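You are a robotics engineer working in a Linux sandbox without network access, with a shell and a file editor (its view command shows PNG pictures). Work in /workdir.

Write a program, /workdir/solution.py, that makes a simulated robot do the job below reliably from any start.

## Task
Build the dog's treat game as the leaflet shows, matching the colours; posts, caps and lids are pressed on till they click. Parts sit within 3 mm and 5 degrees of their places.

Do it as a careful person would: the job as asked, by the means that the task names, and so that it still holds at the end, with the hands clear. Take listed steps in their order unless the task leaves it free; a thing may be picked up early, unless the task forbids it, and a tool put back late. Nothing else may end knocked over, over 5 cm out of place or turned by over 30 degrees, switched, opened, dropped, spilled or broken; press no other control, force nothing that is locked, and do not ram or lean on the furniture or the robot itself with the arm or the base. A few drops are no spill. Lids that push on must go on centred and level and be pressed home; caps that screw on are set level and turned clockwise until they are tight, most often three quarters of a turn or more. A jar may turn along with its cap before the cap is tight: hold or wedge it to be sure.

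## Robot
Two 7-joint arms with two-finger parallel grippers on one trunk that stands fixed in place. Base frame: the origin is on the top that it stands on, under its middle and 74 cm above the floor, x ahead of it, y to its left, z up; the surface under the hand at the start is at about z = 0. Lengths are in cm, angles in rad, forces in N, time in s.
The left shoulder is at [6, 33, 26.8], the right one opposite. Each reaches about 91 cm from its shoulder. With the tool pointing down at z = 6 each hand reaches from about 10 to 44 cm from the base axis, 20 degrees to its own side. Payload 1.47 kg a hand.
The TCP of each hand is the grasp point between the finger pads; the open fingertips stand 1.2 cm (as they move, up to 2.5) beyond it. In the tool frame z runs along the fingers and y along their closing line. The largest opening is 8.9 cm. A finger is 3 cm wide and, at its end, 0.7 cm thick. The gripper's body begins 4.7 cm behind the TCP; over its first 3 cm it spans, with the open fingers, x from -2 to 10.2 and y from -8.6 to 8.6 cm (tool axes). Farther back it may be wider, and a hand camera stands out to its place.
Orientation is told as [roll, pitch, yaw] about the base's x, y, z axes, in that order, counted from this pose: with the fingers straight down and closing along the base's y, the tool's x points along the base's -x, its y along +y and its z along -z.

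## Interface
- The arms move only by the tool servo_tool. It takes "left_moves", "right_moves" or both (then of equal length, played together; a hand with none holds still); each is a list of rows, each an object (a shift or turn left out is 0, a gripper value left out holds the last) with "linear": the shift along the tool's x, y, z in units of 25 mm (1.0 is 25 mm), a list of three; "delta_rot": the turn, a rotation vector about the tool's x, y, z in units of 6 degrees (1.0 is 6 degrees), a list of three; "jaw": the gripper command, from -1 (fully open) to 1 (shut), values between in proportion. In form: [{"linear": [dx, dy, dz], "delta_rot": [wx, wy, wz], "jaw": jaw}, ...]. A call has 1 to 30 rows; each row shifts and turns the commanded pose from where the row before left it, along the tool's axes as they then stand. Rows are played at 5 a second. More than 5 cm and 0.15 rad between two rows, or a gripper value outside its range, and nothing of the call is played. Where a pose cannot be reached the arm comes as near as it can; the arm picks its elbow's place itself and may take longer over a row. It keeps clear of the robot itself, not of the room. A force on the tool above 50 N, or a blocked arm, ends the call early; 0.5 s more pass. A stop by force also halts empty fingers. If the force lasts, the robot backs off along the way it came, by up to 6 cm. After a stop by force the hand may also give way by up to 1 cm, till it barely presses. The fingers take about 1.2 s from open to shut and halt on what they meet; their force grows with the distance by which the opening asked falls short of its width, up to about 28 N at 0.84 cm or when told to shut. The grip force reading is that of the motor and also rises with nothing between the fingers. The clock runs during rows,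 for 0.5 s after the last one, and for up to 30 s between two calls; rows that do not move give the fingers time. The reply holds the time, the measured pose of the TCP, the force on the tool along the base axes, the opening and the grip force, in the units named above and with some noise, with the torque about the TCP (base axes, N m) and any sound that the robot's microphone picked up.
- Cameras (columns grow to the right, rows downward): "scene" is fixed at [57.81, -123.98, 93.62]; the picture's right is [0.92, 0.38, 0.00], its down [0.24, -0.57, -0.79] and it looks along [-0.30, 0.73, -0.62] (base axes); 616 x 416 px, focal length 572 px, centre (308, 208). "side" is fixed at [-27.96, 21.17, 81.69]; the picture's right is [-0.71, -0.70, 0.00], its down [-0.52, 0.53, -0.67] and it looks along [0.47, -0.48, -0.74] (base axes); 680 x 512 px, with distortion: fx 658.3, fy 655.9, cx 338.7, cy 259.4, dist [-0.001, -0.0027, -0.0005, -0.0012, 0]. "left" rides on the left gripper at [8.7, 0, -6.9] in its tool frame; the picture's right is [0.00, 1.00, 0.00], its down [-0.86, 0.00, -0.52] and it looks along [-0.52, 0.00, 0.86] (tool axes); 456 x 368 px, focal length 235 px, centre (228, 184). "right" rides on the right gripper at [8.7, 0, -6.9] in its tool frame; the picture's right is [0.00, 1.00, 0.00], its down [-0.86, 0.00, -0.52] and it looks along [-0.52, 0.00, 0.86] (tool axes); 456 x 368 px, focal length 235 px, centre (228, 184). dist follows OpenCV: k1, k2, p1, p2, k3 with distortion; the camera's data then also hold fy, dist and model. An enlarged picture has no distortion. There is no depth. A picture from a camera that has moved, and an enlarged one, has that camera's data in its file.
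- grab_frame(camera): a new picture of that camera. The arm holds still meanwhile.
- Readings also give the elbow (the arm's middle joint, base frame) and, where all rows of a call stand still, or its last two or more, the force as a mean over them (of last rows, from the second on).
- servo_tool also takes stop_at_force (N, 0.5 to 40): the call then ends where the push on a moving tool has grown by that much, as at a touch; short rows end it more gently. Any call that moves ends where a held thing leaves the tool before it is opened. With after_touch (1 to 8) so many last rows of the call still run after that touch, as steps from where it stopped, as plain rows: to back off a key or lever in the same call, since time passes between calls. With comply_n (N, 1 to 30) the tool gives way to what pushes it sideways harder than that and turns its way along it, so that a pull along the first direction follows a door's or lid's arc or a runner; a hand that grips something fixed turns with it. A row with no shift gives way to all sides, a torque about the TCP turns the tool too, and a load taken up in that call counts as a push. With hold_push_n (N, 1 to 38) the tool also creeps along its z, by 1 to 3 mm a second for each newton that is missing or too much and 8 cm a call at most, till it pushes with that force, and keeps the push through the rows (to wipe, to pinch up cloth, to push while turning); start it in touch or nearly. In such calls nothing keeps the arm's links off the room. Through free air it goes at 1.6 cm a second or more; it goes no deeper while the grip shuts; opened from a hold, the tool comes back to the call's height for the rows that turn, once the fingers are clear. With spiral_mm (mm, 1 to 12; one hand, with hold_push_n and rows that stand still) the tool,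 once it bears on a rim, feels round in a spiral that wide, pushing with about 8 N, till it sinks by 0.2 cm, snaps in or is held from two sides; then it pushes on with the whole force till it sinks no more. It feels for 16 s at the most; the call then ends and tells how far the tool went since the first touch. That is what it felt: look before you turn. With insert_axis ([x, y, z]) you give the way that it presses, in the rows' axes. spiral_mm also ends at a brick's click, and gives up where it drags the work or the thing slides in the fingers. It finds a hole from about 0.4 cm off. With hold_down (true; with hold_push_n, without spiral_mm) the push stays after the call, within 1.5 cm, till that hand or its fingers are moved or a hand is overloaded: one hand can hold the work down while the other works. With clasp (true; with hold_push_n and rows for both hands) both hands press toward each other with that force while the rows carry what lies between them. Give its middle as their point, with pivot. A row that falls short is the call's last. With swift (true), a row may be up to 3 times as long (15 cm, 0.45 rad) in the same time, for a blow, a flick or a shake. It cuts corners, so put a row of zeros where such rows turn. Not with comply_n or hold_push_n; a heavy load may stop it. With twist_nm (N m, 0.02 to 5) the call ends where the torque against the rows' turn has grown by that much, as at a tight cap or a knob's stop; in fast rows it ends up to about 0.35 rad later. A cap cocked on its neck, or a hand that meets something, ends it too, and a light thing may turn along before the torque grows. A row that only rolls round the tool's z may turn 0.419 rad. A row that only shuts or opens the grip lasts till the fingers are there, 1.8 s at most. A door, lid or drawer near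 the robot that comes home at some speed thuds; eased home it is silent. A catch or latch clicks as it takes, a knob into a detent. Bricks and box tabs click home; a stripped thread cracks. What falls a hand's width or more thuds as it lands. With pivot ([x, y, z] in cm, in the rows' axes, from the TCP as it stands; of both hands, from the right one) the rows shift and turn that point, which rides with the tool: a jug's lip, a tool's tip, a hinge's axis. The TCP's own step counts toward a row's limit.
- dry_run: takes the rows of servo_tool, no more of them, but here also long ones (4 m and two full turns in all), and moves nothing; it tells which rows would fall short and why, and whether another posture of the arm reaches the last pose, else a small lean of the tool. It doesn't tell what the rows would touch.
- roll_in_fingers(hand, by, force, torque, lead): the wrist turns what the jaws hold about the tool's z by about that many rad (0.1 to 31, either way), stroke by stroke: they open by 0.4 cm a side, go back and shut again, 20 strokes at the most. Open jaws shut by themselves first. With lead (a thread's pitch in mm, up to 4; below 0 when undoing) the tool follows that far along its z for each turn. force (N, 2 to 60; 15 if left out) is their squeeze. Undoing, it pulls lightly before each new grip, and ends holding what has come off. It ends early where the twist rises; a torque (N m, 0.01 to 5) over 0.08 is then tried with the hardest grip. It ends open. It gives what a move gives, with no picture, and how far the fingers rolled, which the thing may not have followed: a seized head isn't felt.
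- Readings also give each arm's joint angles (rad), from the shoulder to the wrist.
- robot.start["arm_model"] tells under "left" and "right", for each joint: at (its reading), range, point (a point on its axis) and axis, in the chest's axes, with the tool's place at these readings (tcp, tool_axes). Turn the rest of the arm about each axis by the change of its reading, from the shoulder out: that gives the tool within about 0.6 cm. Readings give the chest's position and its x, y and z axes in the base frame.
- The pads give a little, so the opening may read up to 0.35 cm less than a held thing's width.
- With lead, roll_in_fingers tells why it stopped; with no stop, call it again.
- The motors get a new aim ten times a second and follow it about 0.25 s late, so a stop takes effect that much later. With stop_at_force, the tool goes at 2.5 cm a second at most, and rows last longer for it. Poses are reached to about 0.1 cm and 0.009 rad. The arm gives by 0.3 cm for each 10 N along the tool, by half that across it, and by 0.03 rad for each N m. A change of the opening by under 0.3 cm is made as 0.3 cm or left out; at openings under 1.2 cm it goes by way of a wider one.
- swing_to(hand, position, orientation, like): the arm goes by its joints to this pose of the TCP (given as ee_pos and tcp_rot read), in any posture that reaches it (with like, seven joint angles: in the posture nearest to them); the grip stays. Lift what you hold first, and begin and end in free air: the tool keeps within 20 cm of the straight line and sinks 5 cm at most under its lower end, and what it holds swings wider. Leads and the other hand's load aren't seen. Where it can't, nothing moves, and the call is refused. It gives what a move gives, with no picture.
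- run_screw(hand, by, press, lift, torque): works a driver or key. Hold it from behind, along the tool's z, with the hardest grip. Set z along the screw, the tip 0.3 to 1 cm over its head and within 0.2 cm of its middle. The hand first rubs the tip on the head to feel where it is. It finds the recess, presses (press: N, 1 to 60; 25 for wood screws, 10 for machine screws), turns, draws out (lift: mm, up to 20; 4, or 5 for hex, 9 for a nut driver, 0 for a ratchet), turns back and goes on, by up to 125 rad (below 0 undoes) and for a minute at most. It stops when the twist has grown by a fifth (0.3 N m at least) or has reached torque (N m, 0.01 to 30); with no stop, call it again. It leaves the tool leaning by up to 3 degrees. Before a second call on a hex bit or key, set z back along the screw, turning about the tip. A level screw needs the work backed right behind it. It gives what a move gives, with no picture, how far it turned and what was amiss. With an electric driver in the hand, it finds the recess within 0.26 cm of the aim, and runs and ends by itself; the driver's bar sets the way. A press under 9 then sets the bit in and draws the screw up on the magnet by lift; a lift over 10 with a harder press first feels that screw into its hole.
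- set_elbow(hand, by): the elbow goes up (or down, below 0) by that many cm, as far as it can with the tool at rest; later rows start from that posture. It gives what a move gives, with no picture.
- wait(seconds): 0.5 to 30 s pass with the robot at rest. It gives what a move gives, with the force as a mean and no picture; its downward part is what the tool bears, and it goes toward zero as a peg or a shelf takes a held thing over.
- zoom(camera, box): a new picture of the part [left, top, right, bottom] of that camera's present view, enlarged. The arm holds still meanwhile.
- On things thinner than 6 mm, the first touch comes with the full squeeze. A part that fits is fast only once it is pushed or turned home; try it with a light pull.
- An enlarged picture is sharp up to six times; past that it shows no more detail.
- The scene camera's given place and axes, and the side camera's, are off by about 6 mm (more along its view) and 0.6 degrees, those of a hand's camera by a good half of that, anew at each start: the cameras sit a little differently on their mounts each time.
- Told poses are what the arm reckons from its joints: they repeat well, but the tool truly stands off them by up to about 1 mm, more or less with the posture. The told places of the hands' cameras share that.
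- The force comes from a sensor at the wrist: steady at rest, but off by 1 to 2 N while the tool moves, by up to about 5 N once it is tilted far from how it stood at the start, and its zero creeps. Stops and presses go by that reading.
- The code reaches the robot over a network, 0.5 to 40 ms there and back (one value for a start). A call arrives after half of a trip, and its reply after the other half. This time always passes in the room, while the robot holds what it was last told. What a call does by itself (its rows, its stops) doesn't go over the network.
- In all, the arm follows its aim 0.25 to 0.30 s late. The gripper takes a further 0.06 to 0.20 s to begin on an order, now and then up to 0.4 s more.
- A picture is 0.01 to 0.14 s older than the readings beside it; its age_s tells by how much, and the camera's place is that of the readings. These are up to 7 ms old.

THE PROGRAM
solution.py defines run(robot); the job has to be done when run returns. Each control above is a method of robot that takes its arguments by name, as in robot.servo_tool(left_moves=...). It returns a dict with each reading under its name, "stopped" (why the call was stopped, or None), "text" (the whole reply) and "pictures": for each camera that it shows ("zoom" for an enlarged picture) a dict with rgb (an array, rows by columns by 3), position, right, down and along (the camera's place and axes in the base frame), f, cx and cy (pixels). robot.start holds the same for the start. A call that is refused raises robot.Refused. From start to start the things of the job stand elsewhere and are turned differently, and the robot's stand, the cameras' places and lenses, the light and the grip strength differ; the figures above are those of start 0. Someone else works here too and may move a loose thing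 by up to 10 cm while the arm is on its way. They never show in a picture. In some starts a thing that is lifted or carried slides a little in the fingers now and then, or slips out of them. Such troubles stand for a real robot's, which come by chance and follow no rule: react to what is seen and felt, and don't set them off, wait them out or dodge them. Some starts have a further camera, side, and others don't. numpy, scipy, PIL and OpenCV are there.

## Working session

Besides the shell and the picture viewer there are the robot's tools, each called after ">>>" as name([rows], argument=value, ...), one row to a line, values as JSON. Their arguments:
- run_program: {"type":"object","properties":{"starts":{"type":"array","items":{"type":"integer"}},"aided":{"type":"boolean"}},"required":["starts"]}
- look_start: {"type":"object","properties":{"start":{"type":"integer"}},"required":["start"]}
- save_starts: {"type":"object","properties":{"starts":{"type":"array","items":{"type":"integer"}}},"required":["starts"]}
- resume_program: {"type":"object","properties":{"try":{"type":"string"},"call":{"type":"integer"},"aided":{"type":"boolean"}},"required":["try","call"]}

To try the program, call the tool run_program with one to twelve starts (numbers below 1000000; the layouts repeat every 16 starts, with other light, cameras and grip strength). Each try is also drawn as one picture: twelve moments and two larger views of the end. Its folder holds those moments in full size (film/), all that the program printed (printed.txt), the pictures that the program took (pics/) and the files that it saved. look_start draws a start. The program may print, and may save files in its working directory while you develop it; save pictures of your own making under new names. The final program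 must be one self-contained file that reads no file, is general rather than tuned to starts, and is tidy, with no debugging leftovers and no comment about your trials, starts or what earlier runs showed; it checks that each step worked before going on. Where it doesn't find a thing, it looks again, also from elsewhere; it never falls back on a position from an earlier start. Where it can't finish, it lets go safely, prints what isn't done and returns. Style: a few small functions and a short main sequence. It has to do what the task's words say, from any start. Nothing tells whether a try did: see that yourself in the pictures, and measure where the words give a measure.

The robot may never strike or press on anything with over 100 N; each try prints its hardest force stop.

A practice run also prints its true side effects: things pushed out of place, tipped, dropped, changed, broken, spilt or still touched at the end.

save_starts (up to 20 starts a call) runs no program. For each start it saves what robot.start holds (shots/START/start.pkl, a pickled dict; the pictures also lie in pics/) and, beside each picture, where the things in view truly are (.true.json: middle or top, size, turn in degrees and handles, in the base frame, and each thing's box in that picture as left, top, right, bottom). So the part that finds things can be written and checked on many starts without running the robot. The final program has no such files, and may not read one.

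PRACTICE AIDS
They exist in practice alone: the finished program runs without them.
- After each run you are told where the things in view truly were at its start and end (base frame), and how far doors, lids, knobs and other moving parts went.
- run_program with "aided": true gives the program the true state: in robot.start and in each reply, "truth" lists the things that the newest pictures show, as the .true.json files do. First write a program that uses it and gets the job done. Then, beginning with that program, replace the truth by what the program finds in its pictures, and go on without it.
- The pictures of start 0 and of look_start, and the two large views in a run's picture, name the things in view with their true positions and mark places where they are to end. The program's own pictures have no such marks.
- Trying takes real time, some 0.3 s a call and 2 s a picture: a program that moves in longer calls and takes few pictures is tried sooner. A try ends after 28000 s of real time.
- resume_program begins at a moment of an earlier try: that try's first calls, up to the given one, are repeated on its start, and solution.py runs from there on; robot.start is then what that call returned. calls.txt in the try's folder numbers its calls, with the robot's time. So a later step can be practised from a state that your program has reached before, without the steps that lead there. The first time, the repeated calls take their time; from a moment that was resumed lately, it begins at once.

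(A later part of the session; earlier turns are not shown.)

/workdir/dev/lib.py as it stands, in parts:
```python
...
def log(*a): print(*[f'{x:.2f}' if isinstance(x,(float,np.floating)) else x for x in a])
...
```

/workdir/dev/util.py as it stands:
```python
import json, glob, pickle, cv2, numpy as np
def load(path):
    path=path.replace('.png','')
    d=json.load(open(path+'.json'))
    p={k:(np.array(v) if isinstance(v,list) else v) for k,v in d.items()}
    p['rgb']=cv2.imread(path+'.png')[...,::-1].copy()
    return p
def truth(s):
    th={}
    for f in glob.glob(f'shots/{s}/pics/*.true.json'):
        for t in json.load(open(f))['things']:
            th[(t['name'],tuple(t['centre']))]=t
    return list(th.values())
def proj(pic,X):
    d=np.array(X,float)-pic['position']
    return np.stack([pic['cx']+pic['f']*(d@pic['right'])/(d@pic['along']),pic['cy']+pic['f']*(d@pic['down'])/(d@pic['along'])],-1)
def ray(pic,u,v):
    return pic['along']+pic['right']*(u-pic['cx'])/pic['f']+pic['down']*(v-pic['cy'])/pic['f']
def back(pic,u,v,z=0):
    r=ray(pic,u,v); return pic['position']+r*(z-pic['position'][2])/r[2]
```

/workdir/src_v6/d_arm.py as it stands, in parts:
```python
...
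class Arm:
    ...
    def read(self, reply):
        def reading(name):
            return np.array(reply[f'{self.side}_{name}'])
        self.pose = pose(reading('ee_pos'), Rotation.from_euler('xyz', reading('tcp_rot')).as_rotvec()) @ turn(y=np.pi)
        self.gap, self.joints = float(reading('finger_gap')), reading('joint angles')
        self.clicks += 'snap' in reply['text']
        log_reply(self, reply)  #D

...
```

```bash
cd /workdir && cat src/d_arm.py src/e_bench.py
```

```text
# ---------------------------------------------------------------- the arms

class Trouble(Exception):
    """A step did not work; it may be tried again after a new look."""


def rows_along(poses, step, bend):
    """Rows of servo_tool that lead through the poses, in whole mm and half degrees as the arm takes them."""
    rows, now = [], poses[0]
    for a, b in zip(poses, poses[1:]):
        change = inv(a) @ b
        n = int(max(norm(change[:3, 3]) / step, norm(turn_of(change)) / bend)) + 1
        for share in np.arange(1, n + 1) / n:
            rest = inv(now) @ a @ pose(change[:3, 3] * share, turn_of(change) * share)
            way, degrees = (rest[:3, 3] * 10).round() / 10, (np.degrees(turn_of(rest)) * 2).round() / 2
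            rows.append({'linear': (way / 2.5).tolist(), 'delta_rot': (degrees / 6).tolist()})
            now = now @ pose(way, np.radians(degrees))
    return rows


class Arm:
    REACH = 63.5    # from the shoulder to the wrist
    INWARD = 1.3    # how far it can swing toward the middle and stay well clear of the trunk

    def __init__(self, robot, side):
        self.robot, self.side = robot, side
        self.sign = 1 if side == 'left' else -1
        self.shoulder = np.array([6., 33. * self.sign, 0.])
        self.mount_error, self.calibrated, self.parked, self.clicks = np.eye(4), False, False, 0
        self.load = self.held = None    # what it holds, and the pose of that in the tool's frame
        self.mishaps = []               # poses at which something went wrong
        self.beyond = []                # poses that turned out to be out of reach
        self.read(robot.start)

    def read(self, reply):
        def reading(name):
            return np.array(reply[f'{self.side}_{name}'])
        self.pose = pose(reading('ee_pos'), Rotation.from_euler('xyz', reading('tcp_rot')).as_rotvec()) @ turn(y=np.pi)
        self.gap, self.joints = float(reading('finger_gap')), reading('joint angles')
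        self.clicks += 'snap' in reply['text']
        log_reply(self, reply)  #D

    def call(self, control, **arguments):
        """Uses one of the robot's controls; returns why it was cut short, if it was."""
        try:
            reply = getattr(self.robot, control)(**arguments)
        except self.robot.Refused as refusal:
            raise Trouble(str(refusal)) from refusal
        self.read(reply)
        if self.load and (self.gap < 1 or 'left the tool' in str(reply['stopped'])):
            self.load.pose, self.load = pose(self.pose[:3, 3] * (1, 1, 0)), None
            raise Trouble('it slipped out of the fingers')
        if self.load:
            self.load.pose = self.pose @ self.held
        return reply['stopped']

    def play(self, rows, **options):
        self.parked = False
        for i in range(0, len(rows), 30):
            stopped = self.call('servo_tool', **{self.side + '_moves': rows[i:i + 30]}, **options)
            if stopped:
                return stopped

    def move(self, *poses, step=3.5, bend=0.13, **options):
        return self.play(rows_along([self.pose, *poses], step, bend), **options)

    def go(self, *poses, within=0.8, **options):
        """Moves through free air, and makes sure of arriving."""
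        stopped = self.move(*poses, **options)
        if stopped or norm((self.pose - poses[-1])[:3, 3]) > within:
            self.fail(poses[-1], stopped or f'the {self.side} hand fell short of its aim')

    def fail(self, T, reason):
        self.mishaps.append(T)
        raise Trouble(reason)

    def grip(self, gap):
        self.play([{'jaw': float(np.clip(1 - 2 * gap / 8.9, -1, 1))}])

    def look(self):
        self.call('wait', seconds=0.6)
        return View(self.robot.grab_frame(camera=self.side)['pictures'][self.side], self)

    def zoom(self, view, points, margin=0.8):
        """An enlarged picture of these points; view is the camera's present one."""
        uv = np.clip(view.project(points), 0, view.size)
        span = np.ptp(uv, axis=0) + 2 * margin * view.scale(points.mean(0))
        size = view.size * np.clip((span / view.size).max(), 0.2, 1)
        corner = np.clip((uv.min(0) + uv.max(0) - size) / 2, 0, view.size - size)
        reply = self.robot.zoom(camera=self.side, box=[int(v) for v in (*corner, *(corner + size))])
        return View(reply['pictures']['zoom'], self)

    def polar(self, T):
        """Radius, azimuth and height about the shoulder; the wrist's twist; the fingers' lean."""
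        x, y, z = T[:3, 3] - self.shoulder
        azimuth = np.arctan2(y, x)
        R = turn(z=-azimuth) @ T @ turn(x=np.pi)
        axis = np.cross((0, 0, 1), R[:3, 2])
        lean = axis * np.arccos(np.clip(R[2, 2], -1, 1)) / max(norm(axis), 1e-9)
        return np.r_[np.hypot(x, y), azimuth, z, turn_of(turn(*-lean) @ R)[2], lean[:2]]

    def from_polar(self, radius, azimuth, z, twist=0., lean_x=0., lean_y=0.):
        return (pose(self.shoulder, (0, 0, azimuth)) @ pose((radius, 0, z), (lean_x, lean_y, 0))
                @ turn(z=twist) @ turn(x=np.pi))

    def clear_of_trunk(self, azimuth, margin=0.):
        return self.sign * np.clip(self.sign * azimuth, margin - self.INWARD, 2)

    def wrist(self, T):
        """The pose of the wrist's middle joint for this pose of the tool; it turns about its y."""
        W = T @ shift(z=-24.7)
        return W @ turn(z=heading_of((self.shoulder - W[:3, 3])[:2] @ W[:2, :3])) @ shift(x=7.6)

    def stretch(self, T):
        """How far out and how far up from the shoulder the wrist then is."""
        x, y, z = moved(turn(z=-heading_of(T[:3, 3] - self.shoulder)), self.wrist(T)[:3, 3] - self.shoulder)
        return np.sign(x) * np.hypot(x, y), z - 26.8

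    def headroom(self, T):
        """How far the hand can rise from this pose."""
        out, up = self.stretch(T)
        return np.sqrt(max(self.REACH ** 2 - out ** 2, 0)) - up

    def strain(self, T):
        """A cost for poses that twist the wrist, stretch the arm, or fold it till the elbow must swing aside."""
        (out, up), twist = self.stretch(T), self.polar(T)[3]
        swing = np.interp(np.hypot(out, up), (10.3, 12, 15), (0.6, 0.35, 0))
        x, y, _ = moved(T, [(0, 0, -8), (9, 0, -9)]).T     # the hand's body and its camera
        from_columns = min(np.hypot(x - self.shoulder[0], abs(y) - abs(self.shoulder[1])) - (13.8, 10))
        if (out < 7 or np.hypot(out, up) < 10.3 or abs(twist) + swing > 2.75 or self.headroom(T) < 15
                or from_columns < 0 or any(unlike(T, old) < 0.4 for old in self.beyond)):
            return np.inf
        mishaps = sum(max(0, 2 - unlike(T, old)) for old in self.mishaps)
        return 0.2 * twist ** 2 + 10 * swing + max(0, out - 48) / 10 + 3 * max(0, 1.5 - from_columns) + 4 * mishaps

    def arc(self, start, goal, height):
        """Poses that lead up to height, or as near as the arm can, round the shoulder and down to goal."""
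        a, b = self.polar(start), self.polar(goal)
        if start is self.pose:
            wound = self.sign * self.joints[6]
            a[3] = wound + wrap(a[3] - wound)
        a[2], b[2] = max(a[2], height), max(b[2], height)
        poses = [self.from_polar(*v) for v in np.linspace(a, b, 9)]
        return [shift(z=min(0, self.headroom(T))) @ T for T in poses] + [goal]

    def rise(self, height):
        """Lifts the hand to that height, or as near as it reaches; slantwise if the other arm is in the way."""
        def missing(height):
            return min(height - self.pose[2, 3], self.headroom(self.pose))

        if missing(height) > 0.5:
            self.move(shift(z=missing(height)) @ self.pose)
        if missing(min(height, 26)) > 2:
            way = moved(turn(z=self.polar(self.pose)[1]), (-0.5, 0, 1)) * missing(height)
            self.go(shift(*way) @ self.pose, within=2, stop_at_force=6)

    def travel(self, goal, height=32., **options):
        if abs(self.joints[2]) > 0.4:
            self.raise_elbow()
        self.rise(height)
        self.go(*self.arc(self.pose, goal, height), **options)

    def reaches(self, poses):
        rows = rows_along([self.pose, *poses], step=100, bend=3)
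        try:
            return 'every row is in reach' in self.robot.dry_run(**{self.side + '_moves': rows})['text']
        except self.robot.Refused:
            return False

    def raise_elbow(self):
        self.call('set_elbow', hand=self.side, by=30)

    def untangle(self):
        """Swings back to the plain posture if the upper arm or the wrist has turned over and there is a way."""
        for azimuth in (self.clear_of_trunk(self.polar(self.pose)[1]), 0.):
            if max(abs(self.joints[[2, 4]])) > 1.7:
                with suppress(Trouble):
                    self.call('swing_to', hand=self.side, position=self.from_polar(38, azimuth, 42)[:3, 3].tolist(),
                              orientation=[0, 0, wrap(azimuth + np.pi)], like=[azimuth, -0.3, 0, 1.6, 0, 1.9, 0])

    def park(self, away_from):
        spots = [self.from_polar(28, azimuth * self.sign, 45) for azimuth in (0.25, 0.7, 1.2)]
        self.travel(next((T for T in spots if norm((T[:3, 3] - away_from)[:2]) > 36), spots[-1]), height=42)
        self.parked = True


# ---------------------------------------------------------------- what stands where

CLASH = 40.     # the cost of a pose in which the hand would touch another thing


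class Bench:
    """The arms, the kit as last seen, and the pictures that show which space is free."""

    def __init__(self, robot):
        self.robot = robot
        self.arms = [Arm(robot, side) for side in ('left', 'right')]
        self.arm = self.arms[0]     # the one in use
        self.board, self.parts = Thing('board', 'wood'), parts_in_order()
        self.overviews = []

    def others(self, thing):
        return [other for other in (self.board, *self.parts) if other is not thing and other.pose is not None]

    def seat(self, part):
        return self.board.pose @ part.place

    def in_place(self, part, shift_limit, turn_limit):
        errors = [inv(T) @ part.pose @ shift(*part.middle) for T in alike(part, self.seat(part))]
        error = min(errors, key=lambda T: norm(turn_of(T)))
        log('error', part, error[:3, 3] - part.middle, np.degrees(turn_of(error)))  #D
        return (norm(error[:3, 3] - part.middle) < shift_limit
                and norm(turn_of(error)[:3 if part.kind.symmetry else 2]) < turn_limit)

    def use(self, arm):
        for other in self.arms:
            if other is not arm and not other.parked:
                self.arm = other
                other.park(self.board.centre())
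        self.arm = arm
        return arm

    def overview(self, point, aside=0.):
        """A picture of that spot from high above, from so far to the side."""
        def cost(arm):
            distance = arm.polar(pose(point))[0]
            return 0.2 * abs(distance - 36) + max(0, distance - 58) + 8 * arm.parked

        arm = self.use(min(self.arms, key=cost))
        distance, bearing = arm.polar(pose(point))[:2]
        radius, lean = (np.interp(distance, (15, 30, 52, 72), v) for v in ((33, 37, 44, 60), (-0.1, 0.05, 0.45, 0.5)))
        azimuth = arm.clear_of_trunk(bearing, abs(aside) / (radius + 6)) + aside / (radius + 6)
        sideways = distance * np.sin(bearing - azimuth) / 80
        arm.travel(arm.from_polar(radius, azimuth, 36, 0, sideways, -lean), 36, within=np.inf)
        return arm.look()

    def close_ups(self, points):
        """Enlarged pictures of these points from two sides."""
        return [self.arm.zoom(view, points) for view in (self.overview(points.mean(0), aside) for aside in (-17, 17))]

    def fit_board(self, views, spread=ON_TABLE, **options):
        """Finds the board anew near where it was, with the posts and caps that are fast on it."""
        board = self.board
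        board.pose = before = pose((*board.pose[:2, 3], 0), (0, 0, heading_of(board.pose[:, 0])))
        riders = [part for part in self.parts if part.clicked and part.name != 'lid']
        share = fit(board, views, self.others(board), spread, riders=riders, **options)
        log_fit(self, board, views, share)  #D
        if share < 0.55:
            board.pose = before
        return share >= 0.55

    def look_at_board(self):
        view = self.overview(self.board.centre())
        if not self.fit_board([view], spread=ROUGHLY, reach=2):
            self.board.pose = next(search(self.board, [view], [], self.board.centre(), 25), self.board.pose)
            if not self.fit_board([view], spread=ROUGHLY, reach=2):
                raise Trouble('the board was not made out')
        return view

    def calibrate(self, arm):
        """Finds how the hand's camera sits on its mount, from pictures of the board."""
        arm.grip(0)
        views = []
        for x, twist in ((-8, -1.5), (8, -1.5), (0, 0), (8, 1.5), (-8, 1.5)):
            spot = self.board.pose @ shift(x, 2, BOARD_TOP)
            radius, azimuth = arm.polar(spot)[:2]
            arm.travel(arm.from_polar(min(radius, 62), azimuth, 21, twist), 21 if views else 32, within=np.inf)
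            views.append(arm.look())
            views.append(arm.zoom(views[-1], moved(spot, square(5, 0))))
        if not self.fit_board(views, spread=(1, 1, 0.01, 0.001, 0.001, 0.1), reach=1.2,
                              camera_spread=(0.4, 0.4, 0.4, 0.01, 0.01, 0.01)):
            arm.mount_error = np.eye(4)
            raise Trouble('the board is not where it was')
        arm.calibrated = True
        log('mount', arm.mount_error[:3, 3], np.degrees(turn_of(arm.mount_error)))  #D

    def find(self, part, views, around, radius):
        """Looks for a loose part where it was, or standing near by; it keeps its old pose if it is not seen."""
        before, others = part.pose, self.others(part)
        starts = [] if before is None else [before]
        starts += [T @ turn(z=yaw) for T in search(part, views, others, around, radius)
                   for yaw in ((0, 0.5, -0.5) if part.name == 'post' else (0,))]
        views = [view for view in views if view.arm.calibrated] or views
        share = fit_best(part, starts, views, others, ON_TABLE)
        log('find', part, share, None if part.pose is None else part.centre())  #D
        if share < 0.45:
            part.pose = before
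        return share >= 0.45

    def unseen(self, points):
        """Which of these points no overview showed to be free."""
        return sum(sample(view.free, view.project(points)) for view in self.overviews) < 0.5

    def in_the_way(self, points, part):
        """Yields the other things near these points, each with the room that is left."""
        for other in self.others(part):
            near = points[norm(points - other.centre(), axis=1) < norm(other.corners - other.middle, axis=1).max() + 3]
            if len(near):
                yield other, outside(other.hull(), near).max(1).min()

    def crowding(self, arm, T, gap, part):
        """A cost for how near the hand and wrist come to other things, and to space that was not seen to be free."""
        points = np.vstack([moved(T, hand_points(gap)), moved(arm.wrist(T), WRIST_POINTS)])
        if points[:, 2].min() < 0.1:
            return np.inf
        cost = sum(2 * max(0, 1.5 - room) ** 2 + CLASH * (room < 0.2) for _, room in self.in_the_way(points, part))
        points = points[::3]
        unknown = self.unseen(points) & self.unseen(points * (1, 1, 0)) & (points[:, 2] < 30)
        return cost + min(CLASH, 3 * unknown.sum())


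def find_board(bench):
    """Looks out from both hands and from the fixed cameras, turning further till the board shows."""
    robot, board, views = bench.robot, bench.board, []
    for arm in bench.arms:
        arm.rise(34)
        arm.grip(0)
    for azimuth in (0, 0.6, -0.4):
        for bench.arm in bench.arms:
            bench.arm.travel(bench.arm.from_polar(33, azimuth * bench.arm.sign, 45, 0, 0, -0.54), 42)
            bench.arm.raise_elbow()
            views.append(bench.arm.look())
        views += [View(robot.grab_frame(camera=name)['pictures'][name])
                  for name in ('scene', 'side') if name in robot.start['pictures']]
        board.pose = next(search(board, views, [], np.array([35, 0, 0]), 75, least=0.35), None)
        if board.pose is not None:
            return views
    raise Trouble('the board was not found')


def survey(bench):
    """Finds the board and the parts round it."""
    views = find_board(bench)
    views += [bench.overview(moved(bench.board.pose, (x, -4, 0))) for x in (28, -28)]
    views.append(bench.look_at_board())
    bench.calibrate(bench.arm)
    for part in bench.parts:
        bench.find(part, [view for view in views if view.arm], bench.board.centre(), 60)
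    for view in views:
        table = cv2.morphologyEx(view.maps['table'], cv2.MORPH_OPEN, np.ones((5, 5)))
        view.free = np.maximum(table, cv2.dilate(np.float32(view.paint(bench.others(None)) > 0), np.ones((7, 7))))
    bench.overviews = views


def examine(bench, part, view):
    """Makes out from two more sides how the part lies that was glimpsed in this view."""
    views = [view] + bench.close_ups(part.centre() + square(norm(part.corners - part.middle, axis=1).max() + 3, -3, 3))
    others, starts = bench.others(part), [part.pose]
    for rest in part.rests():
        starts += list(search(part, views, others, part.centre(), 6, rest, np.arange(0, 15, 0.9)))[:1]
    starts += [T @ turn(x=lean) for T in starts[1:] for lean in (0.35, -0.35) if part.name != 'tube']
    fit_best(part, starts, views, others, ANYHOW, reach=1.2)
    share = fit(part, views, others, ANYHOW)
    orient(part, views[1:])
    log_fit(bench, part, views, share, part.pose)  #D
    part.settle(0.12)
    return share > 0.45


def locate(bench, part):
    """Looks for a part that may lie anywhere and anyhow: first where it was, then round the board."""
    bench.arm.grip(0)
    bench.look_at_board()
    part.rest_on(None)
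    last = bench.seat(part) if part.pose is None else part.pose
    ring = moved(bench.board.pose, np.vstack([(0, 0, 0), lathe((28, 0), n=6), lathe((50, 0), n=8)]))
    ring = ring[~bench.unseen(ring)]
    for spot in [last[:3, 3] * (1, 1, 0), *sorted(ring, key=lambda spot: norm(spot - last[:3, 3]))]:
        view, others = bench.overview(spot), bench.others(part)
        starts = [T for rest in part.rests() for T in search(part, [view], others, spot, 35, rest, (0, BOARD_TOP, 14))]
        if (fit_best(part, [bench.seat(part), *starts], [view], others, ON_TABLE) > 0.3
                and examine(bench, part, view)):
            break
    else:
        part.pose = last
        raise Trouble('it was not found')
    if bench.in_place(part, *((2, np.inf) if part.clicked else (0.5, 0.1))):
        part.rest_on(bench.board)
    else:
        part.clicked = False
```

```bash
cd /workdir && cat src/f_plan.py src/g_steps.py
```

```text
# ---------------------------------------------------------------- planning

@dataclass
class Plan:
    arm: Arm
    grasp: np.ndarray       # the tool's pose at the part
    release: np.ndarray     # the tool's pose at the part's new place
    move: str               # 'build' it in, 'stand' it on the table, or 'push' or 'drag' it into the open


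def width_of(part):
    """A cup is taken by its knob while it stands, else by its rim."""
    return 5. if part.name == 'cup' and not part.upright() else part.kind.width


def tilt_of(up):
    """The tilt of the hand at which this direction in the tool's frame points up."""
    return np.arctan2(up[0], -up[2])


def lowest_tip(T, gap):
    return moved(T, box(*finger_boxes(gap)[0]))[:, 2].min()


def grasps(part):
    """Yields poses of the tool that take the part, each with a cost."""
    frame, width, grips = part.pose, width_of(part), [part.kind.grip]
    if not part.upright():
        grips = {'post': (9., 4.), 'tube': (7.8, 2.3)}.get(part.name, [0.25])[:1 if frame[2, 2] < -0.7 else 2]
    if frame[2, 2] < -0.7 and part.name != 'cup':
        frame = frame @ shift(z=part.height) @ turn(x=np.pi)
    if part.name in ('post', 'cap'):
        yaws = np.arange(0, 2 * np.pi, np.pi / 2)
    elif part.name == 'tube' and part.upright():
        yaws = [half + off for half in (0, np.pi) for off in (0, 0.3, -0.3)]
    else:
        yaws = np.arange(0, 2 * np.pi, np.pi / 6) + (heading_of(frame[2]) if abs(frame[2, 2]) < 0.99 else 0)
    for grip, yaw, tilt in product(grips, yaws, (0, 0.15, -0.15, 0.3, -0.3, 0.45, -0.52, 0.6, 0.75, 0.9, 1.05)):
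        T = frame @ turn(z=yaw) @ hand_pose((0, 0, 0), 0)
        angle = wrap(tilt - tilt_of(T[2]))
        if abs(T[2, 1]) > 0.45 or abs(angle) > 2.2:
            continue
        tips = (1.2 * np.sin(angle), 0, grip + 1.4 * abs(np.sin(angle)) + max(0, -np.cos(angle)))
        T = frame @ turn(z=yaw) @ hand_pose(tips, 0, angle) @ shift(z=-tip_depth(width))
        T = shift(z=max(0, part.lowest() + 0.25 - lowest_tip(T, width))) @ T
        askew = abs(np.sin(2 * yaw)) if part.name == 'tube' and part.upright() else 0
        yield T, 10 * abs(tilt) + 10 * abs(T[2, 1]) + 2 * askew + 0.5 * (grips[0] - grip)


def before(grasp):
    return grasp @ shift(z=-9)


def into_game(bench, part, grasp):
    """The poses of the tool that put the part, so grasped, in its place, each with a cost."""
    held = inv(grasp) @ part.pose
    if not part.upright() or abs(tilt_of(held[:, 2])) > part.kind.most_tilt:
        return []
    return [(T @ inv(held), 0) for T in alike(part, bench.seat(part))]


def free_places(bench, part, arm):
    """The best few places on the table where the hand has room to tilt far both ways, each with a cost."""
    seat, places = bench.seat(part)[:3, 3], []
    builder = min(bench.arms, key=lambda other: norm(other.shoulder - seat))
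    for radius, azimuth in product((36, 42, 49), arm.sign * np.arange(-arm.INWARD, 1.7, 0.14)):
        spot = arm.from_polar(radius, azimuth, 0)[:3, 3]
        room = min(outside(other.hull(), spot + (0, 0, 1)).max() for other in bench.others(part))
        if room > 5 and not bench.unseen(spot + lathe((0, 0), (4, 0), (8, 0), n=8)).any():
            cost = (max(0, 10 - room) + 0.05 * norm(spot - part.centre()) + 0.05 * norm(spot - seat)
                    + max(0, norm(spot - builder.shoulder) - 56))
            for twist in (1.3, -1.3, 0)[:3 if radius > 45 else 2]:
                place = arm.from_polar(radius, azimuth, 0, twist)
                tilted = [shift(z=3) @ place @ turn(y=tilt) for tilt in (-0.52, 1.05)]
                more = sum(arm.strain(T) + bench.crowding(arm, T, 7, part) for T in tilted)
                places.append((place, cost + more + abs(twist)))
    return sorted(places, key=lambda place: place[1])[:8]


def onto_table(part, grasp, places):
    """Yields poses of the tool that set the part down, turned toward upright as far as the hand can, with costs."""
    held, now = inv(grasp) @ part.pose, tilt_of(grasp[2])
    needed = wrap(tilt_of(held[:, 2]) - now)
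    for turned in (needed, 0, np.pi / 2, -np.pi / 2):
        tilt, left = now + turned, abs(wrap(needed - turned))
        T = hand_pose((0, 0, 0), 0, tilt)
        height = -moved(T @ held, part.corners)[:, 2].min()
        fall = max(0, 0.15 - height - lowest_tip(T, width_of(part)))
        facing = turn(z=np.pi * (wrap(needed - turned) < -0.5))     # so that the next turn goes the roomy way
        if -1.1 < tilt < 1.1 and fall < 0.8 and (turned == needed or left < abs(needed) + 0.01 > 0.5):
            for place, cost in places:
                release = shift(z=height + fall) @ place @ facing @ turn(y=tilt)
                yield release, cost + 12 * left + 5 * fall + 2 * abs(tilt)


def best_lift(bench, part, move, limit, settled):
    """The way to lift the part with the most room and the least strain; once settled, the hand would rather stay."""
    takes = [(cost + arm.strain(T) + 3 * arm.parked - 10 * (settled and unlike(arm.pose, before(T)) < 1), arm, T)
             for T, cost in grasps(part) for arm in bench.arms]
    places = lru_cache(lambda arm: free_places(bench, part, arm))
    best, least, width = None, np.inf, width_of(part)
    for cost, arm, grasp in sorted(takes, key=lambda take: take[0]):
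        if cost < min(least, limit):
            cost += max(bench.crowding(arm, T, width + 2, part) for T in (grasp, before(grasp)))
        if cost < min(least, limit):
            releases = into_game(bench, part, grasp) if move == 'build' else onto_table(part, grasp, places(arm))
            for release, more in releases:
                total = cost + more + arm.strain(release)
                if total < least:
                    total += bench.crowding(arm, release, width + 1, part)
                if total < least:
                    best, least = Plan(arm, grasp, release, move), total
    if best: best.total = least  #D
    return best


def free_ways(bench, part):
    """Yields shifts that take the part past the other things and into the open, each with a cost."""
    corners = moved(part.pose, part.corners) + (0, 0, 0.4 if part.lowest() < 1.5 else 1.2)    # it may lie in a well
    for bearing, length in product(np.arange(0, 2 * np.pi, np.pi / 8), (7, 13)):
        way = moved(turn(z=bearing), (length, 0, 0))
        swept = np.vstack([corners + way * share for share in np.linspace(0.2, 1, 8)])
        if all(room > 0 for _, room in bench.in_the_way(swept, part)):
            spot, footprint = (part.centre() + way) * (1, 1, 0), (corners + way) * (1, 1, 0) + (0, 0, 1)
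            room = min(outside(other.hull(), footprint).max(1).min() for other in bench.others(part))
            unknown = bench.unseen(np.vstack([spot + lathe((4, 0), (8, 0), n=8), spot - way / 2 + square(3, 0)]))
            reach = min(norm(spot - arm.shoulder) for arm in bench.arms)
            yield way, 4 * max(0, 6 - room) + 3 * unknown.sum() + 0.3 * length + max(0, abs(reach - 42) - 12)


def touches(part, way):
    """Yields poses of the shut fingertips behind the part, or on its top if that is low and flat, with costs."""
    corners, ahead = moved(part.pose, part.corners), way / norm(way)
    middle, top = part.centre() * (1, 1, 0), corners[:, 2].max()
    back = ((corners - middle) @ ahead).min()
    tips = [('push', middle + ahead * (back - gap) + (0, 0, z))
            for gap in (1.4, 2.3) for z in (part.lowest() + 0.7, BOARD_TOP + 0.4) if part.lowest() < z < top - 0.7]
    if top - part.lowest() < 4.2:
        tips.append(('drag', middle + (0, 0, top + 0.5)))
    for (move, tip), yaw, tilt in product(tips, np.arange(0, 2 * np.pi, np.pi / 4), (0, 0.3, 0.6)):
        T = hand_pose(tip + (0, 0, 1.5 * np.sin(tilt)), heading_of(way) + yaw, tilt) @ shift(z=-tip_depth(0))
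        yield move, T, 10 * tilt + 3 * abs(np.sin(2 * yaw)) + 5 * (move == 'drag')


def best_slide(bench, part):
    """The best way to get the part into the open without taking hold of it."""
    slides = [(cost + more + 3 * arm.parked, Plan(arm, T, shift(*way) @ T, move))
              for way, cost in free_ways(bench, part) for move, T, more in touches(part, way) for arm in bench.arms]
    best, least = None, np.inf
    for cost, plan in sorted(slides, key=lambda slide: slide[0]):
        arm, poses = plan.arm, [before(plan.grasp), *np.linspace(plan.grasp, plan.release, 9)]
        if cost < least and outside(part.hull(), moved(plan.grasp, hand_points(0))).max(1).min() > 0.3:
            cost += arm.strain(plan.grasp) + arm.strain(plan.release)
            if cost < least and all(bench.crowding(arm, T, 0, part) < min(CLASH / 2, least - cost) for T in poses):
                best, least = plan, cost + max(bench.crowding(arm, T, 0, part) for T in poses)
    if best: best.total = least  #D
    return best


def plan_move(bench, part, settled):
    """Plans to take the part to its place; failing that, to stand it on a better spot or to slide it to one."""
    for move, limit in (('build', CLASH), ('stand', CLASH), ('slide', CLASH), ('build', np.inf), ('stand', np.inf)):
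        for _ in range(8):
            plan = best_slide(bench, part) if move == 'slide' else best_lift(bench, part, move, limit, settled)
            if not plan:
                break
            arm = bench.use(plan.arm)
            there = [*arm.arc(arm.pose, before(plan.grasp), 32), plan.grasp]
            down = [shift(z=z) @ plan.release for z in (12, 9, 6, 3, 0)]
            onward = down[::-1] if move == 'slide' else arm.arc(plan.grasp, down[0], 26) + down[1:]
            if arm.reaches(there + onward):
                log('plan', part, arm.side, plan.total, plan.move, arm.polar(plan.grasp), arm.polar(plan.release))  #D
                return plan
            arm.beyond.append(plan.release if arm.reaches(there) else plan.grasp)
            log('no reach', arm.side, plan.total, arm.polar(plan.grasp), arm.polar(plan.release), arm.beyond[-1] is plan.grasp)  #D
    raise Trouble('no hand can move it')


# ---------------------------------------------------------------- the steps

LEAN = 0.11     # of a part as its first edge goes in


def aim(bench, part):
    """Brings an open hand over the part and returns a plan that rests on a close look at it."""
    plan = plan_move(bench, part, settled=False)
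    for _ in range(4):
        arm = plan.arm
        if plan.move in ('push', 'drag'):
            return plan
        if plan.move == 'build' and not arm.calibrated:
            bench.calibrate(arm)
        arm.grip(width_of(part) + 2)
        arm.travel(before(plan.grasp))
        view = arm.look()
        if not bench.find(part, [view], part.centre(), 13):
            raise Trouble('it is not where it was')
        for other in bench.others(part)[1:]:
            if not other.base and view.sees(other) > 0.8:
                bench.find(other, [view], other.centre(), 12)
        close = arm.zoom(view, moved(part.pose, part.corners))
        share = fit(part, [close], bench.others(part), ON_TABLE, reach=0.4)
        orient(part, [close])
        log_fit(bench, part, [close], share)  #D
        plan = plan_move(bench, part, settled=True)
        if share > 0.4 and plan.arm is arm and unlike(arm.pose, before(plan.grasp)) < 1:
            return plan
    raise Trouble('it was not made out')


def pick(bench, part, plan):
    """Takes the part, if a last look still shows it between the fingers, and lifts it a little."""
    arm, width, expected = plan.arm, width_of(part), part.pose
    arm.grip(width + 2)
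    arm.go(before(plan.grasp))
    arm.go(plan.grasp @ shift(z=-4), stop_at_force=6)
    share = fit(part, [arm.look()], bench.others(part), ON_TABLE)
    change, part.pose = norm(part.centre() - moved(expected, part.middle)), expected
    log('last look', share, change)  #D
    if share < 0.3 or change > 0.6:
        raise Trouble('it is not where it was')
    arm.go(plan.grasp, step=0.5, stop_at_force=5)
    arm.grip(0)
    if abs(arm.gap - width) > 0.45:
        arm.fail(plan.grasp, f'the fingers closed to {arm.gap:.1f} cm')
    held, part.taken_from = inv(arm.pose) @ part.pose, part.pose
    arm.load, arm.held = part, shift(y=-moved(held, (0, 0, inv(held)[2, 3]))[1]) @ held
    if arm.move(shift(z=3) @ arm.pose, step=1, stop_at_force=8):
        arm.load = None
        arm.fail(plan.grasp, 'it is stuck')


def carry(bench, part, goal):
    """Carries the part just high enough to clear the kit, and higher where the way was not seen to be free."""
    arm = bench.arm
    height = 17 + norm(moved(arm.held, part.corners), axis=1).max()
    if any(bench.crowding(arm, T, part.kind.width, part) > 1 for T in arm.arc(arm.pose, goal, height)[:-1]):
        height = 33
    log('carry', height)  #D
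    arm.travel(goal, height)


def let_go(arm, room):
    arm.load = None
    arm.grip(arm.gap + room)
    arm.go(arm.pose @ shift(z=-4), shift(z=4) @ arm.pose @ shift(z=-4.5), step=2, within=np.inf)


def set_down(bench, part, release):
    arm = bench.arm
    carry(bench, part, shift(z=9) @ release)
    arm.raise_elbow()
    arm.go(shift(z=3) @ release, step=2, stop_at_force=6)
    arm.move(shift(z=-0.3) @ release, step=0.25, stop_at_force=2.5)
    log('set down', (arm.pose - release)[:3, 3], arm.joints)  #D
    part.pose = release @ arm.held
    part.settle(0.7)
    let_go(arm, 1.6)


def mate_of(bench, part):
    """The post that a cap goes on, or the tube that a lid goes on."""
    name = {'cap': 'post', 'lid': 'tube'}.get(part.name)
    return next((other for other in bench.parts if other.name == name and other.place[0, 3] == part.place[0, 3]), None)


def sight(bench, part):
    """From above its place, measures how the part lies in the hand and where exactly it has to go."""
    arm, mate = bench.arm, mate_of(bench, part)
    view = arm.look()
    slid = [shift(z=-way) @ part.pose for way in np.arange(0, part.height - part.kind.grip, 0.8)]
    close = arm.zoom(view, np.vstack([moved(T, part.corners) for T in slid]))
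    spread = ROLLS_IN_HAND if part.name == 'tube' else IN_HAND
    share = fit_best(part, slid, [close], bench.others(part), spread, axes=arm.pose)
    if part.name == 'post':
        orient(part, [close])
    log_fit(bench, part, [close], share, inv(arm.pose) @ part.pose, arm.held)  #D
    if share < 0.4 or not part.upright():
        raise Trouble('it was not made out in the hand')
    arm.held = inv(arm.pose) @ part.pose
    below = arm.zoom(view, moved(bench.seat(part), square(3, part.kind.depth)))
    if not bench.fit_board([view, below], spread=(1, 1, 0.1, 0.003, 0.003, 0.1)):
        raise Trouble('the board is not where it was')
    if part.name in ('post', 'cup'):
        fit(bench.board, [below], bench.others(bench.board), (0.2, 0.2, 0.01, 0.001, 0.001, 0.001), 0.2)
        log_fit(bench, bench.board, [below], 0.)  #D
    seat = bench.seat(part)
    if mate:
        share = fit(mate, [below], bench.others(mate), (0.3, 0.3, 0.03, 0.02, 0.003, 0.01), 0.4, seat)
        log_fit(bench, mate, [below], share, inv(bench.seat(mate)) @ mate.pose)  #D
        if share > 0.4:
            seat[:2, 3] = moved(mate.pose, (0, 0, mate.height))[:2]
    return seat


def leaning(part, seat, held, way, lean, aside, height):
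    """The tool's pose with the part's edge on that side so far beside and above where it goes in."""
    edge, aside = shift(*way * abs(part.kind.edge)), way * aside * np.sign(part.kind.edge)
    return (seat @ edge @ shift(*aside) @ shift(z=part.kind.depth + height)
            @ turn(*np.cross((0, 0, 1), way) * lean) @ inv(held @ edge))


def ways_to_lean(bench, part, seat, held):
    """The sides to which the part can lean as it goes in; first the one with the most room and the least strain."""
    arm, ways = bench.arm, lathe((1, 0), n=8)
    inward = 1 if arm.stretch(seat @ inv(held))[0] > 35 else -1

    def cost(way):
        T = leaning(part, seat, held, way, LEAN, 0, 1)
        return (min(CLASH, arm.strain(T)) + bench.crowding(arm, T, arm.gap, part)
                + 0.3 * inward * norm(moved(seat, way) - arm.shoulder))

    return sorted({'cup': ways, 'lid': ways[::4]}.get(part.name, ways[1::2]), key=cost)


def insert(bench, part, seat, attempt):
    """Dips one edge of the leaning part in, draws it against the wall, rights it and lowers it."""
    arm, kind, held = bench.arm, part.kind, bench.arm.held
    if kind.symmetry:
        seat = max(alike(part, seat), key=lambda T: np.trace(T.T[:3, :3] @ (arm.pose @ held)[:3, :3]))
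    else:
        held = held @ turn(z=heading_of((inv(arm.pose @ held) @ seat)[:, 0]))
    way, lean = ways_to_lean(bench, part, seat, held)[attempt % 2], LEAN * bool(kind.edge)
    start, wall, dip = (-0.4, 0.25, -0.45 - 0.07 * part.height) if attempt else (-0.25, 0.18, -0.45)
    at = partial(leaning, part, seat, held, way)

    def height():
        return moved(inv(seat) @ arm.pose @ held, way * abs(kind.edge))[2] - kind.depth

    def where(what):  #D
        T = inv(seat @ shift(*way * abs(kind.edge)) @ shift(z=kind.depth)) @ arm.pose @ held @ shift(*way * abs(kind.edge))  #D
        log(what, way, T[:3, 3] * 10, np.degrees(turn_of(T)))  #D
    arm.go(at(0, 0, height()), at(0, 0, 4), at(lean, start, 2), step=2)
    arm.go(at(lean, start, 0.5), step=0.5, stop_at_force=10)
    where('over')  #D
    if kind.edge:
        arm.move(at(lean, start, dip), step=0.1, stop_at_force=3)
        where('dipped')  #D
        dip = height()
        arm.move(at(lean, wall, dip), at(0, wall, dip), step=0.1, bend=0.02, stop_at_force=10)
        where('righted')  #D
    arm.move(at(0, 0, min(height(), 0.5) - 0.1), at(0, 0, -kind.depth - 0.4), step=0.2,
             stop_at_force=15 if kind.press_gap else 4)
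    where('lowered')  #D
    return height() < min(-0.5 * kind.depth, 0.6 - kind.depth)


def put_in(bench, part, release):
    """Brings the held part to its place in the game."""
    arm, clicks = bench.arm, bench.arm.clicks
    back = release[:3, 2] / release[2, 2] if part.kind.press_gap else np.array([0, 0, 1])
    above = shift(*back * part.kind.hover) @ shift(z=part.kind.depth) @ release
    carry(bench, part, above)
    for attempt in range(4):
        if insert(bench, part, sight(bench, part), attempt):
            part.rest_on(bench.board)
            let_go(arm, 1.2)
            part.clicked = arm.clicks > clicks
            return
        arm.go(shift(z=above[2, 3] - arm.pose[2, 3]) @ arm.pose, above, step=2)
        arm.call('wait', seconds=4)     # a tube that was touched swings for a while
    arm.fail(release, 'it did not go in')


def press_home(bench, part):
    """Presses on the part with the fingertips, harder each time, till it clicks."""
    arm, gap, clicks = bench.arm, part.kind.press_gap, bench.arm.clicks
    top = np.r_[moved(part.pose, (0, 0, part.height))[:2], part.kind.seat + part.height]
    row = heading_of(bench.board.pose[:, 0])
    quarter = np.pi / 2 * round(wrap(heading_of(arm.pose[:, 0]) - row) / (np.pi / 2))
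    home = hand_pose(top + (0, 0, tip_depth(gap)), row + quarter)
    arm.grip(gap)
    arm.travel(shift(z=2) @ home, arm.pose[2, 3])
    for force in (22, 32, 40):
        arm.move(shift(z=-1.8) @ home, step=0.2, stop_at_force=force)
        log('pressed', force, arm.pose[2, 3] - home[2, 3], arm.clicks - clicks)  #D
        if arm.clicks > clicks:
            break
    arm.go(shift(z=6) @ home, step=2, within=np.inf)
    part.presses += 1
    part.clicked = arm.clicks > clicks


def seen_in_place(bench, part, views):
    part.pose = seat = min(alike(part, bench.seat(part)), key=lambda T: norm(T - part.pose))
    share = fit(part, views, bench.others(part), SEATED, reach=0.4)
    log_fit(bench, part, views, share)  #D
    good, part.pose = share > 0.5 and bench.in_place(part, 0.5, np.radians(5)), seat
    return good


def slide(bench, part, plan):
    """Pushes or drags the part into the open with the shut fingertips, and sees where it has got to."""
    arm = plan.arm
    arm.grip(0)
    arm.travel(before(plan.grasp))
    arm.go(plan.grasp, step=0.5, stop_at_force=5)
    if plan.move == 'drag':
        arm.play([{}] * 9 + rows_along([arm.pose, plan.release], step=0.7, bend=0.1), hold_push_n=6)
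    else:
        arm.move(plan.release, step=0.5, stop_at_force=8)
    log('slid', (arm.pose - plan.release)[:3, 3])  #D
    part.pose = shift(*(arm.pose - plan.grasp)[:2, 3]) @ part.pose
    withdraw(bench)
    locate(bench, part)


def move_on(bench, part):
    """Takes the part to its place, or one step nearer to that."""
    plan = aim(bench, part)
    if plan.move != 'build':
        plan.arm.mishaps.append(plan.grasp)     # so that a move that did not help is not made again
    if plan.move in ('push', 'drag'):
        return slide(bench, part, plan)
    pick(bench, part, plan)
    (put_in if plan.move == 'build' else set_down)(bench, part, plan.release)


def build_in(bench, part):
    """Puts the part in its place, presses it home and checks it there."""
    log('=====', part)  #D
    for _ in range(6):
        if not part.base:
            move_on(bench, part)
    if not part.base:
        raise Trouble('it did not stand up')
    if part.kind.press_gap and not part.clicked:
        press_home(bench, part)
    arm = bench.arm
    view = arm.look()
    bench.fit_board([view])
    if not seen_in_place(bench, part, [arm.zoom(view, moved(bench.seat(part), part.corners))]):
        raise Trouble('it does not sit in its place')
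    if part.kind.press_gap and not part.clicked:
        if part.presses < 3:
            raise Trouble('it did not click')
        print(f'{part}: it is pressed right down, but no click was heard')
    arm.rise(26)
    arm.raise_elbow()
    part.done = True


def withdraw(bench):
    """After trouble: lifts the hand clear, and puts back what it still holds."""
    arm = bench.arm
    arm.call('wait', seconds=1.5)
    if not arm.load and 0.5 < arm.gap < 7:
        arm.grip(arm.gap + 1.5)
    if arm.pose[2, 3] < 28:
        arm.move(arm.pose @ shift(z=0 if arm.load else -4), step=2)
        arm.rise(31)
    arm.untangle()
    arm.raise_elbow()
    if arm.load:
        part = arm.load
        releases = [(part.taken_from @ inv(arm.held), -10), *onto_table(part, arm.pose, free_places(bench, part, arm))]
        set_down(bench, part, min(releases, key=lambda release: release[1] + arm.strain(release[0]))[0])


def persist(bench, step, part=None, tries=8):
    """Does the step, starting afresh after any trouble; tells whether it got done."""
    for arm in bench.arms:
        arm.mishaps, arm.beyond = [], []
    for attempt in range(tries + 1):
        try:
            if attempt:
                withdraw(bench)
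            if attempt < tries:
                if part and (attempt or part.pose is None):
                    locate(bench, part)
                step(bench, part) if part else step(bench)
                return True
        except (Trouble, bench.robot.Refused) as trouble:
            print(f'{part or "the kit"}: {trouble}')
            log_trouble(bench, part, trouble)  #D
    return False


def check(bench):
    """Takes a last look from two sides, and marks as lost what has left its place."""
    bench.arm.grip(0)
    bench.look_at_board()
    views = bench.close_ups(moved(bench.board.pose, box((-14.5, 14.5), (-8.5, 8.5), (0, 14))))
    bench.fit_board(views)
    lost = [part for part in bench.parts if part.name not in ('post', 'tube') and not seen_in_place(bench, part, views)]
    log('out of place', *lost)  #D
    for part in lost:
        part.base, part.local, part.done = None, None, False


def clear_hands(bench):
    bench.use(bench.arm).park(bench.board.centre())


def run(robot):
    bench = Bench(robot)
    if persist(bench, survey, tries=3):
        for _ in range(3):
            if not all(part.done or persist(bench, build_in, part) for part in bench.parts):
                break
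            persist(bench, check, tries=2)
            if all(part.done for part in bench.parts):
                break
        persist(bench, clear_hands, tries=2)
    missing = [str(part) for part in bench.parts if not part.done]
    print('Not done: ' + ', '.join(missing) if missing else 'The game is built.')
```

```bash
cd /workdir && cat > dev/t25.py <<'EOF'
exec(open('/workdir/dev/lib.py').read())
TABLE=np.array([-0.2,0.12])
def hues(f):
    rgb=cv2.GaussianBlur(np.float32(cv2.imread(f)[...,::-1]),(0,0),0.7); lg=np.log(rgb+6); return lg[...,::2]-lg[...,1:2]
def mode(h):
    off=(h-TABLE).reshape(-1,2)
    H=np.histogram2d(*off.T,bins=61,range=[(-0.305,0.305)]*2)[0]
    return (np.array(np.unravel_index(cv2.GaussianBlur(H,(0,0),2).argmax(),H.shape))-30)/100
seen=set()
for d in sorted(glob.glob('runs/0*_start*'))[::-1]:
    s=int(d.split('start')[1])
    fs=sorted(glob.glob(d+'/pics/*_right.png')+glob.glob(d+'/pics/*_left.png'))
    if s in seen or len(fs)<40 or int(d[5:8])<30: continue
    seen.add(s)
    for cam in ('left','right'):
        ff=[f for f in fs if cam in f and '/000_' not in f]
        M=np.array([mode(hues(f)) for f in ff[:14]+ff[14::6]]); m=np.median(M,0)
        print(s,cam,len(ff),m,'off:',''.join(str(min(9,int(x*50))) for x in norm(M-m,axis=1)))
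EOF
time python3 dev/t25.py; ls runs/038_start4009/pics | head -30
```

```text
4009 left 1 [ 0.06 -0.02] off: 0
4009 right 121 [ 0.17 -0.1 ] off: 00000001000000000000000000000000
4003 left 70 [ 0.02 -0.02] off: 900000000000000000000000
4003 right 9 [ 0.01 -0.05] off: 900000000
4015 left 1 [ 0.01 -0.03] off: 0
4015 right 64 [-0.01 -0.02] off: 00000000000000000000000
4014 left 1 [0.02 0.05] off: 0
4014 right 70 [0.04 0.01] off: 000000000000000000000090
4013 left 1 [ 0.02 -0.03] off: 0
4013 right 64 [ 0.   -0.04] off: 00000000011000000000000
4011 left 1 [-0.02 -0.02] off: 0
4011 right 65 [-0.05  0.03] off: 00001000000001100000000
4008 left 1 [ 0.05 -0.06] off: 0
4008 right 109 [ 0.05 -0.05] off: 000000000000000011000000000100
4007 left 1 [ 0.04 -0.01] off: 0
4007 right 65 [ 0.04 -0.02] off: 00000000000000000000000
4006 left 1 [-0.03  0.04] off: 0
4006 right 64 [-0.04  0.05] off: 00000001000000000000000
4005 left 1 [ 0.03 -0.05] off: 0
4005 right 79 [ 0.05 -0.08] off: 0000000000000000000000000
4002 left 1 [ 0.18 -0.2 ] off: 0
4002 right 92 [ 0.   -0.03] off: 100000010000000110000000001
4001 left 1 [ 0.07 -0.03] off: 0
4001 right 76 [-0.05  0.04] off: 0000000000000000000000000
97 left 1 [ 0.04 -0.02] off: 0
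97 right 66 [-0.02  0.03] off: 00000009011000000000021
96 left 1 [-0.01 -0.02] off: 0
96 right 75 [-0.01  0.02] off: 0000000000000000000000000
116 left 1 [ 0.05 -0.04] off: 0
116 right 87 [ 0.02 -0.04] off: 000000000000000000000000010
110 left 1 [ 0.15 -0.19] off: 0
110 right 70 [ 0.05 -0.09] off: 000000000000000000000000
109 left 1 [ 0.2  -0.24] off: 0
109 right 80 [ 0.02 -0.05] off: 1000000100000001000000011
108 left 1 [ 0.18 -0.21] off: 0
108 right 79 [ 0.04 -0.02] off: 0000000001100000010001110
106 left 1 [0.02 0.02] off: 0
106 right 64 [-0.02  0.01] off: 10000011000000011000000
103 left 1 [-0.02  0.01] off: 0
103 right 82 [-0.07  0.04] off: 00000000000000000000000100
95 left 1 [ 0.17 -0.17] off: 0
95 right 75 [-0.06  0.04] off: 0001101100011000119090010
91 left 1 [ 0.02 -0.03] off: 0
91 right 76 [ 0.04 -0.04] off: 0000000000000000000000000
89 left 1 [ 0.   -0.03] off: 0
89 right 64 [-0.02 -0.01] off: 00000000000000000000100
87 left 1 [-0.03  0.06] off: 0
87 right 65 [-0.03  0.02] off: 00000000000000000000090
85 left 1 [ 0.14 -0.17] off: 0
85 right 70 [0.01 0.01] off: 000000000110000000000000
83 left 65 [ 0.04 -0.05] off: 91000000000000000000100
83 right 9 [ 0.07 -0.09] off: 910000000
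81 left 1 [-0.01  0.04] off: 0
81 right 52 [-0.04  0.05] off: 000000000000000010001
80 left 1 [ 0.   -0.03] off: 0
80 right 83 [ 0.03 -0.05] off: 00000000000000000000000000
74 left 46 [-0.08  0.04] off: 00000000000000000000
74 right 43 [-0.02 -0.03] off: 0000000000000000000
000_left.json
000_left.png
000_right.json
000_right.png
000_scene.json
000_scene.png
000_side.json
000_side.png
012_left.json
012_left.png
019_right.json
019_right.png
020_scene.json
020_scene.png
021_side.json
021_side.png
026_right.json
026_right.png
030_right.json
030_right.png
035_right.json
035_right.png
040_right.json
040_right.png
041_zoom.json
041_zoom.png
046_right.json
046_right.png
047_zoom.json
047_zoom.png
real	0m24.345s
user	0m19.493s
sys	0m4.526s
```

```bash
cd /workdir && ls runs/038_start4003 && cat runs/038_start4003/printed.txt && head -c 1500 runs/038_start4003/calls.txt && grep -n -i "stop\|force" runs/038_start4003/calls.txt | head -60
```

```text
calls.txt
film
film.png
pics
printed.txt
solution.py
The game is built.
1 1.2 s servo_tool
2 3.2 s servo_tool
3 4.4 s servo_tool
4 6.5 s servo_tool
5 7.9 s set_elbow
6 9.1 s servo_tool
7 15.7 s servo_tool
8 17.1 s servo_tool
9 17.9 s set_elbow
10 19.0 s wait
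11 19.0 s grab_frame
12 20.3 s servo_tool
13 26.9 s servo_tool
14 28.3 s servo_tool
15 29.1 s set_elbow
16 30.2 s wait
17 30.2 s grab_frame
18 30.4 s grab_frame
19 30.5 s grab_frame
20 34.5 s servo_tool
21 38.6 s servo_tool
22 39.7 s wait
23 39.7 s grab_frame
24 41.0 s set_elbow
25 45.2 s servo_tool
26 46.3 s wait
27 46.3 s grab_frame
28 49.0 s servo_tool
29 50.1 s wait
30 50.1 s grab_frame
31 51.1 s servo_tool
32 55.9 s servo_tool
33 57.0 s wait
34 57.0 s grab_frame
35 57.1 s zoom
36 59.7 s servo_tool
37 60.8 s wait
38 60.8 s grab_frame
39 60.9 s zoom
40 65.2 s servo_tool
41 66.3 s wait
42 66.3 s grab_frame
43 66.3 s zoom
44 70.6 s servo_tool
45 71.7 s wait
46 71.7 s grab_frame
47 71.8 s zoom
48 74.4 s servo_tool
49 75.5 s wait
50 75.5 s grab_frame
51 75.6 s zoom
52 87.9 s servo_tool
53 93.7 s servo_tool
54 93.7 s dry_run
55 94.5 s servo_tool
56 100.8 s servo_tool
57 102.0 s wait
58 102.0 s grab_frame
59 102.0 s zoom
60 104.7 s servo_tool
61 105.8 s wait
62 105.8 s grab_frame
63 105.9 s zoom
64 106.8 s set_elbow
65 111.0 s servo_tool
66 112.1 s wait
67 112.1 s grab_frame
68 112.2 s zoom
69 116.4 s servo_tool
70 117.5 s wait
71 117.6 s grab_frame
72 117.6 s zoom
73 120.3 s servo_tool
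74 121.4 s wait
75 121.4 s grab_frame
76 121.4 s zoom
77 124.1 s servo_tool
78 125.5 s servo_tool
79 130.1 s s
```

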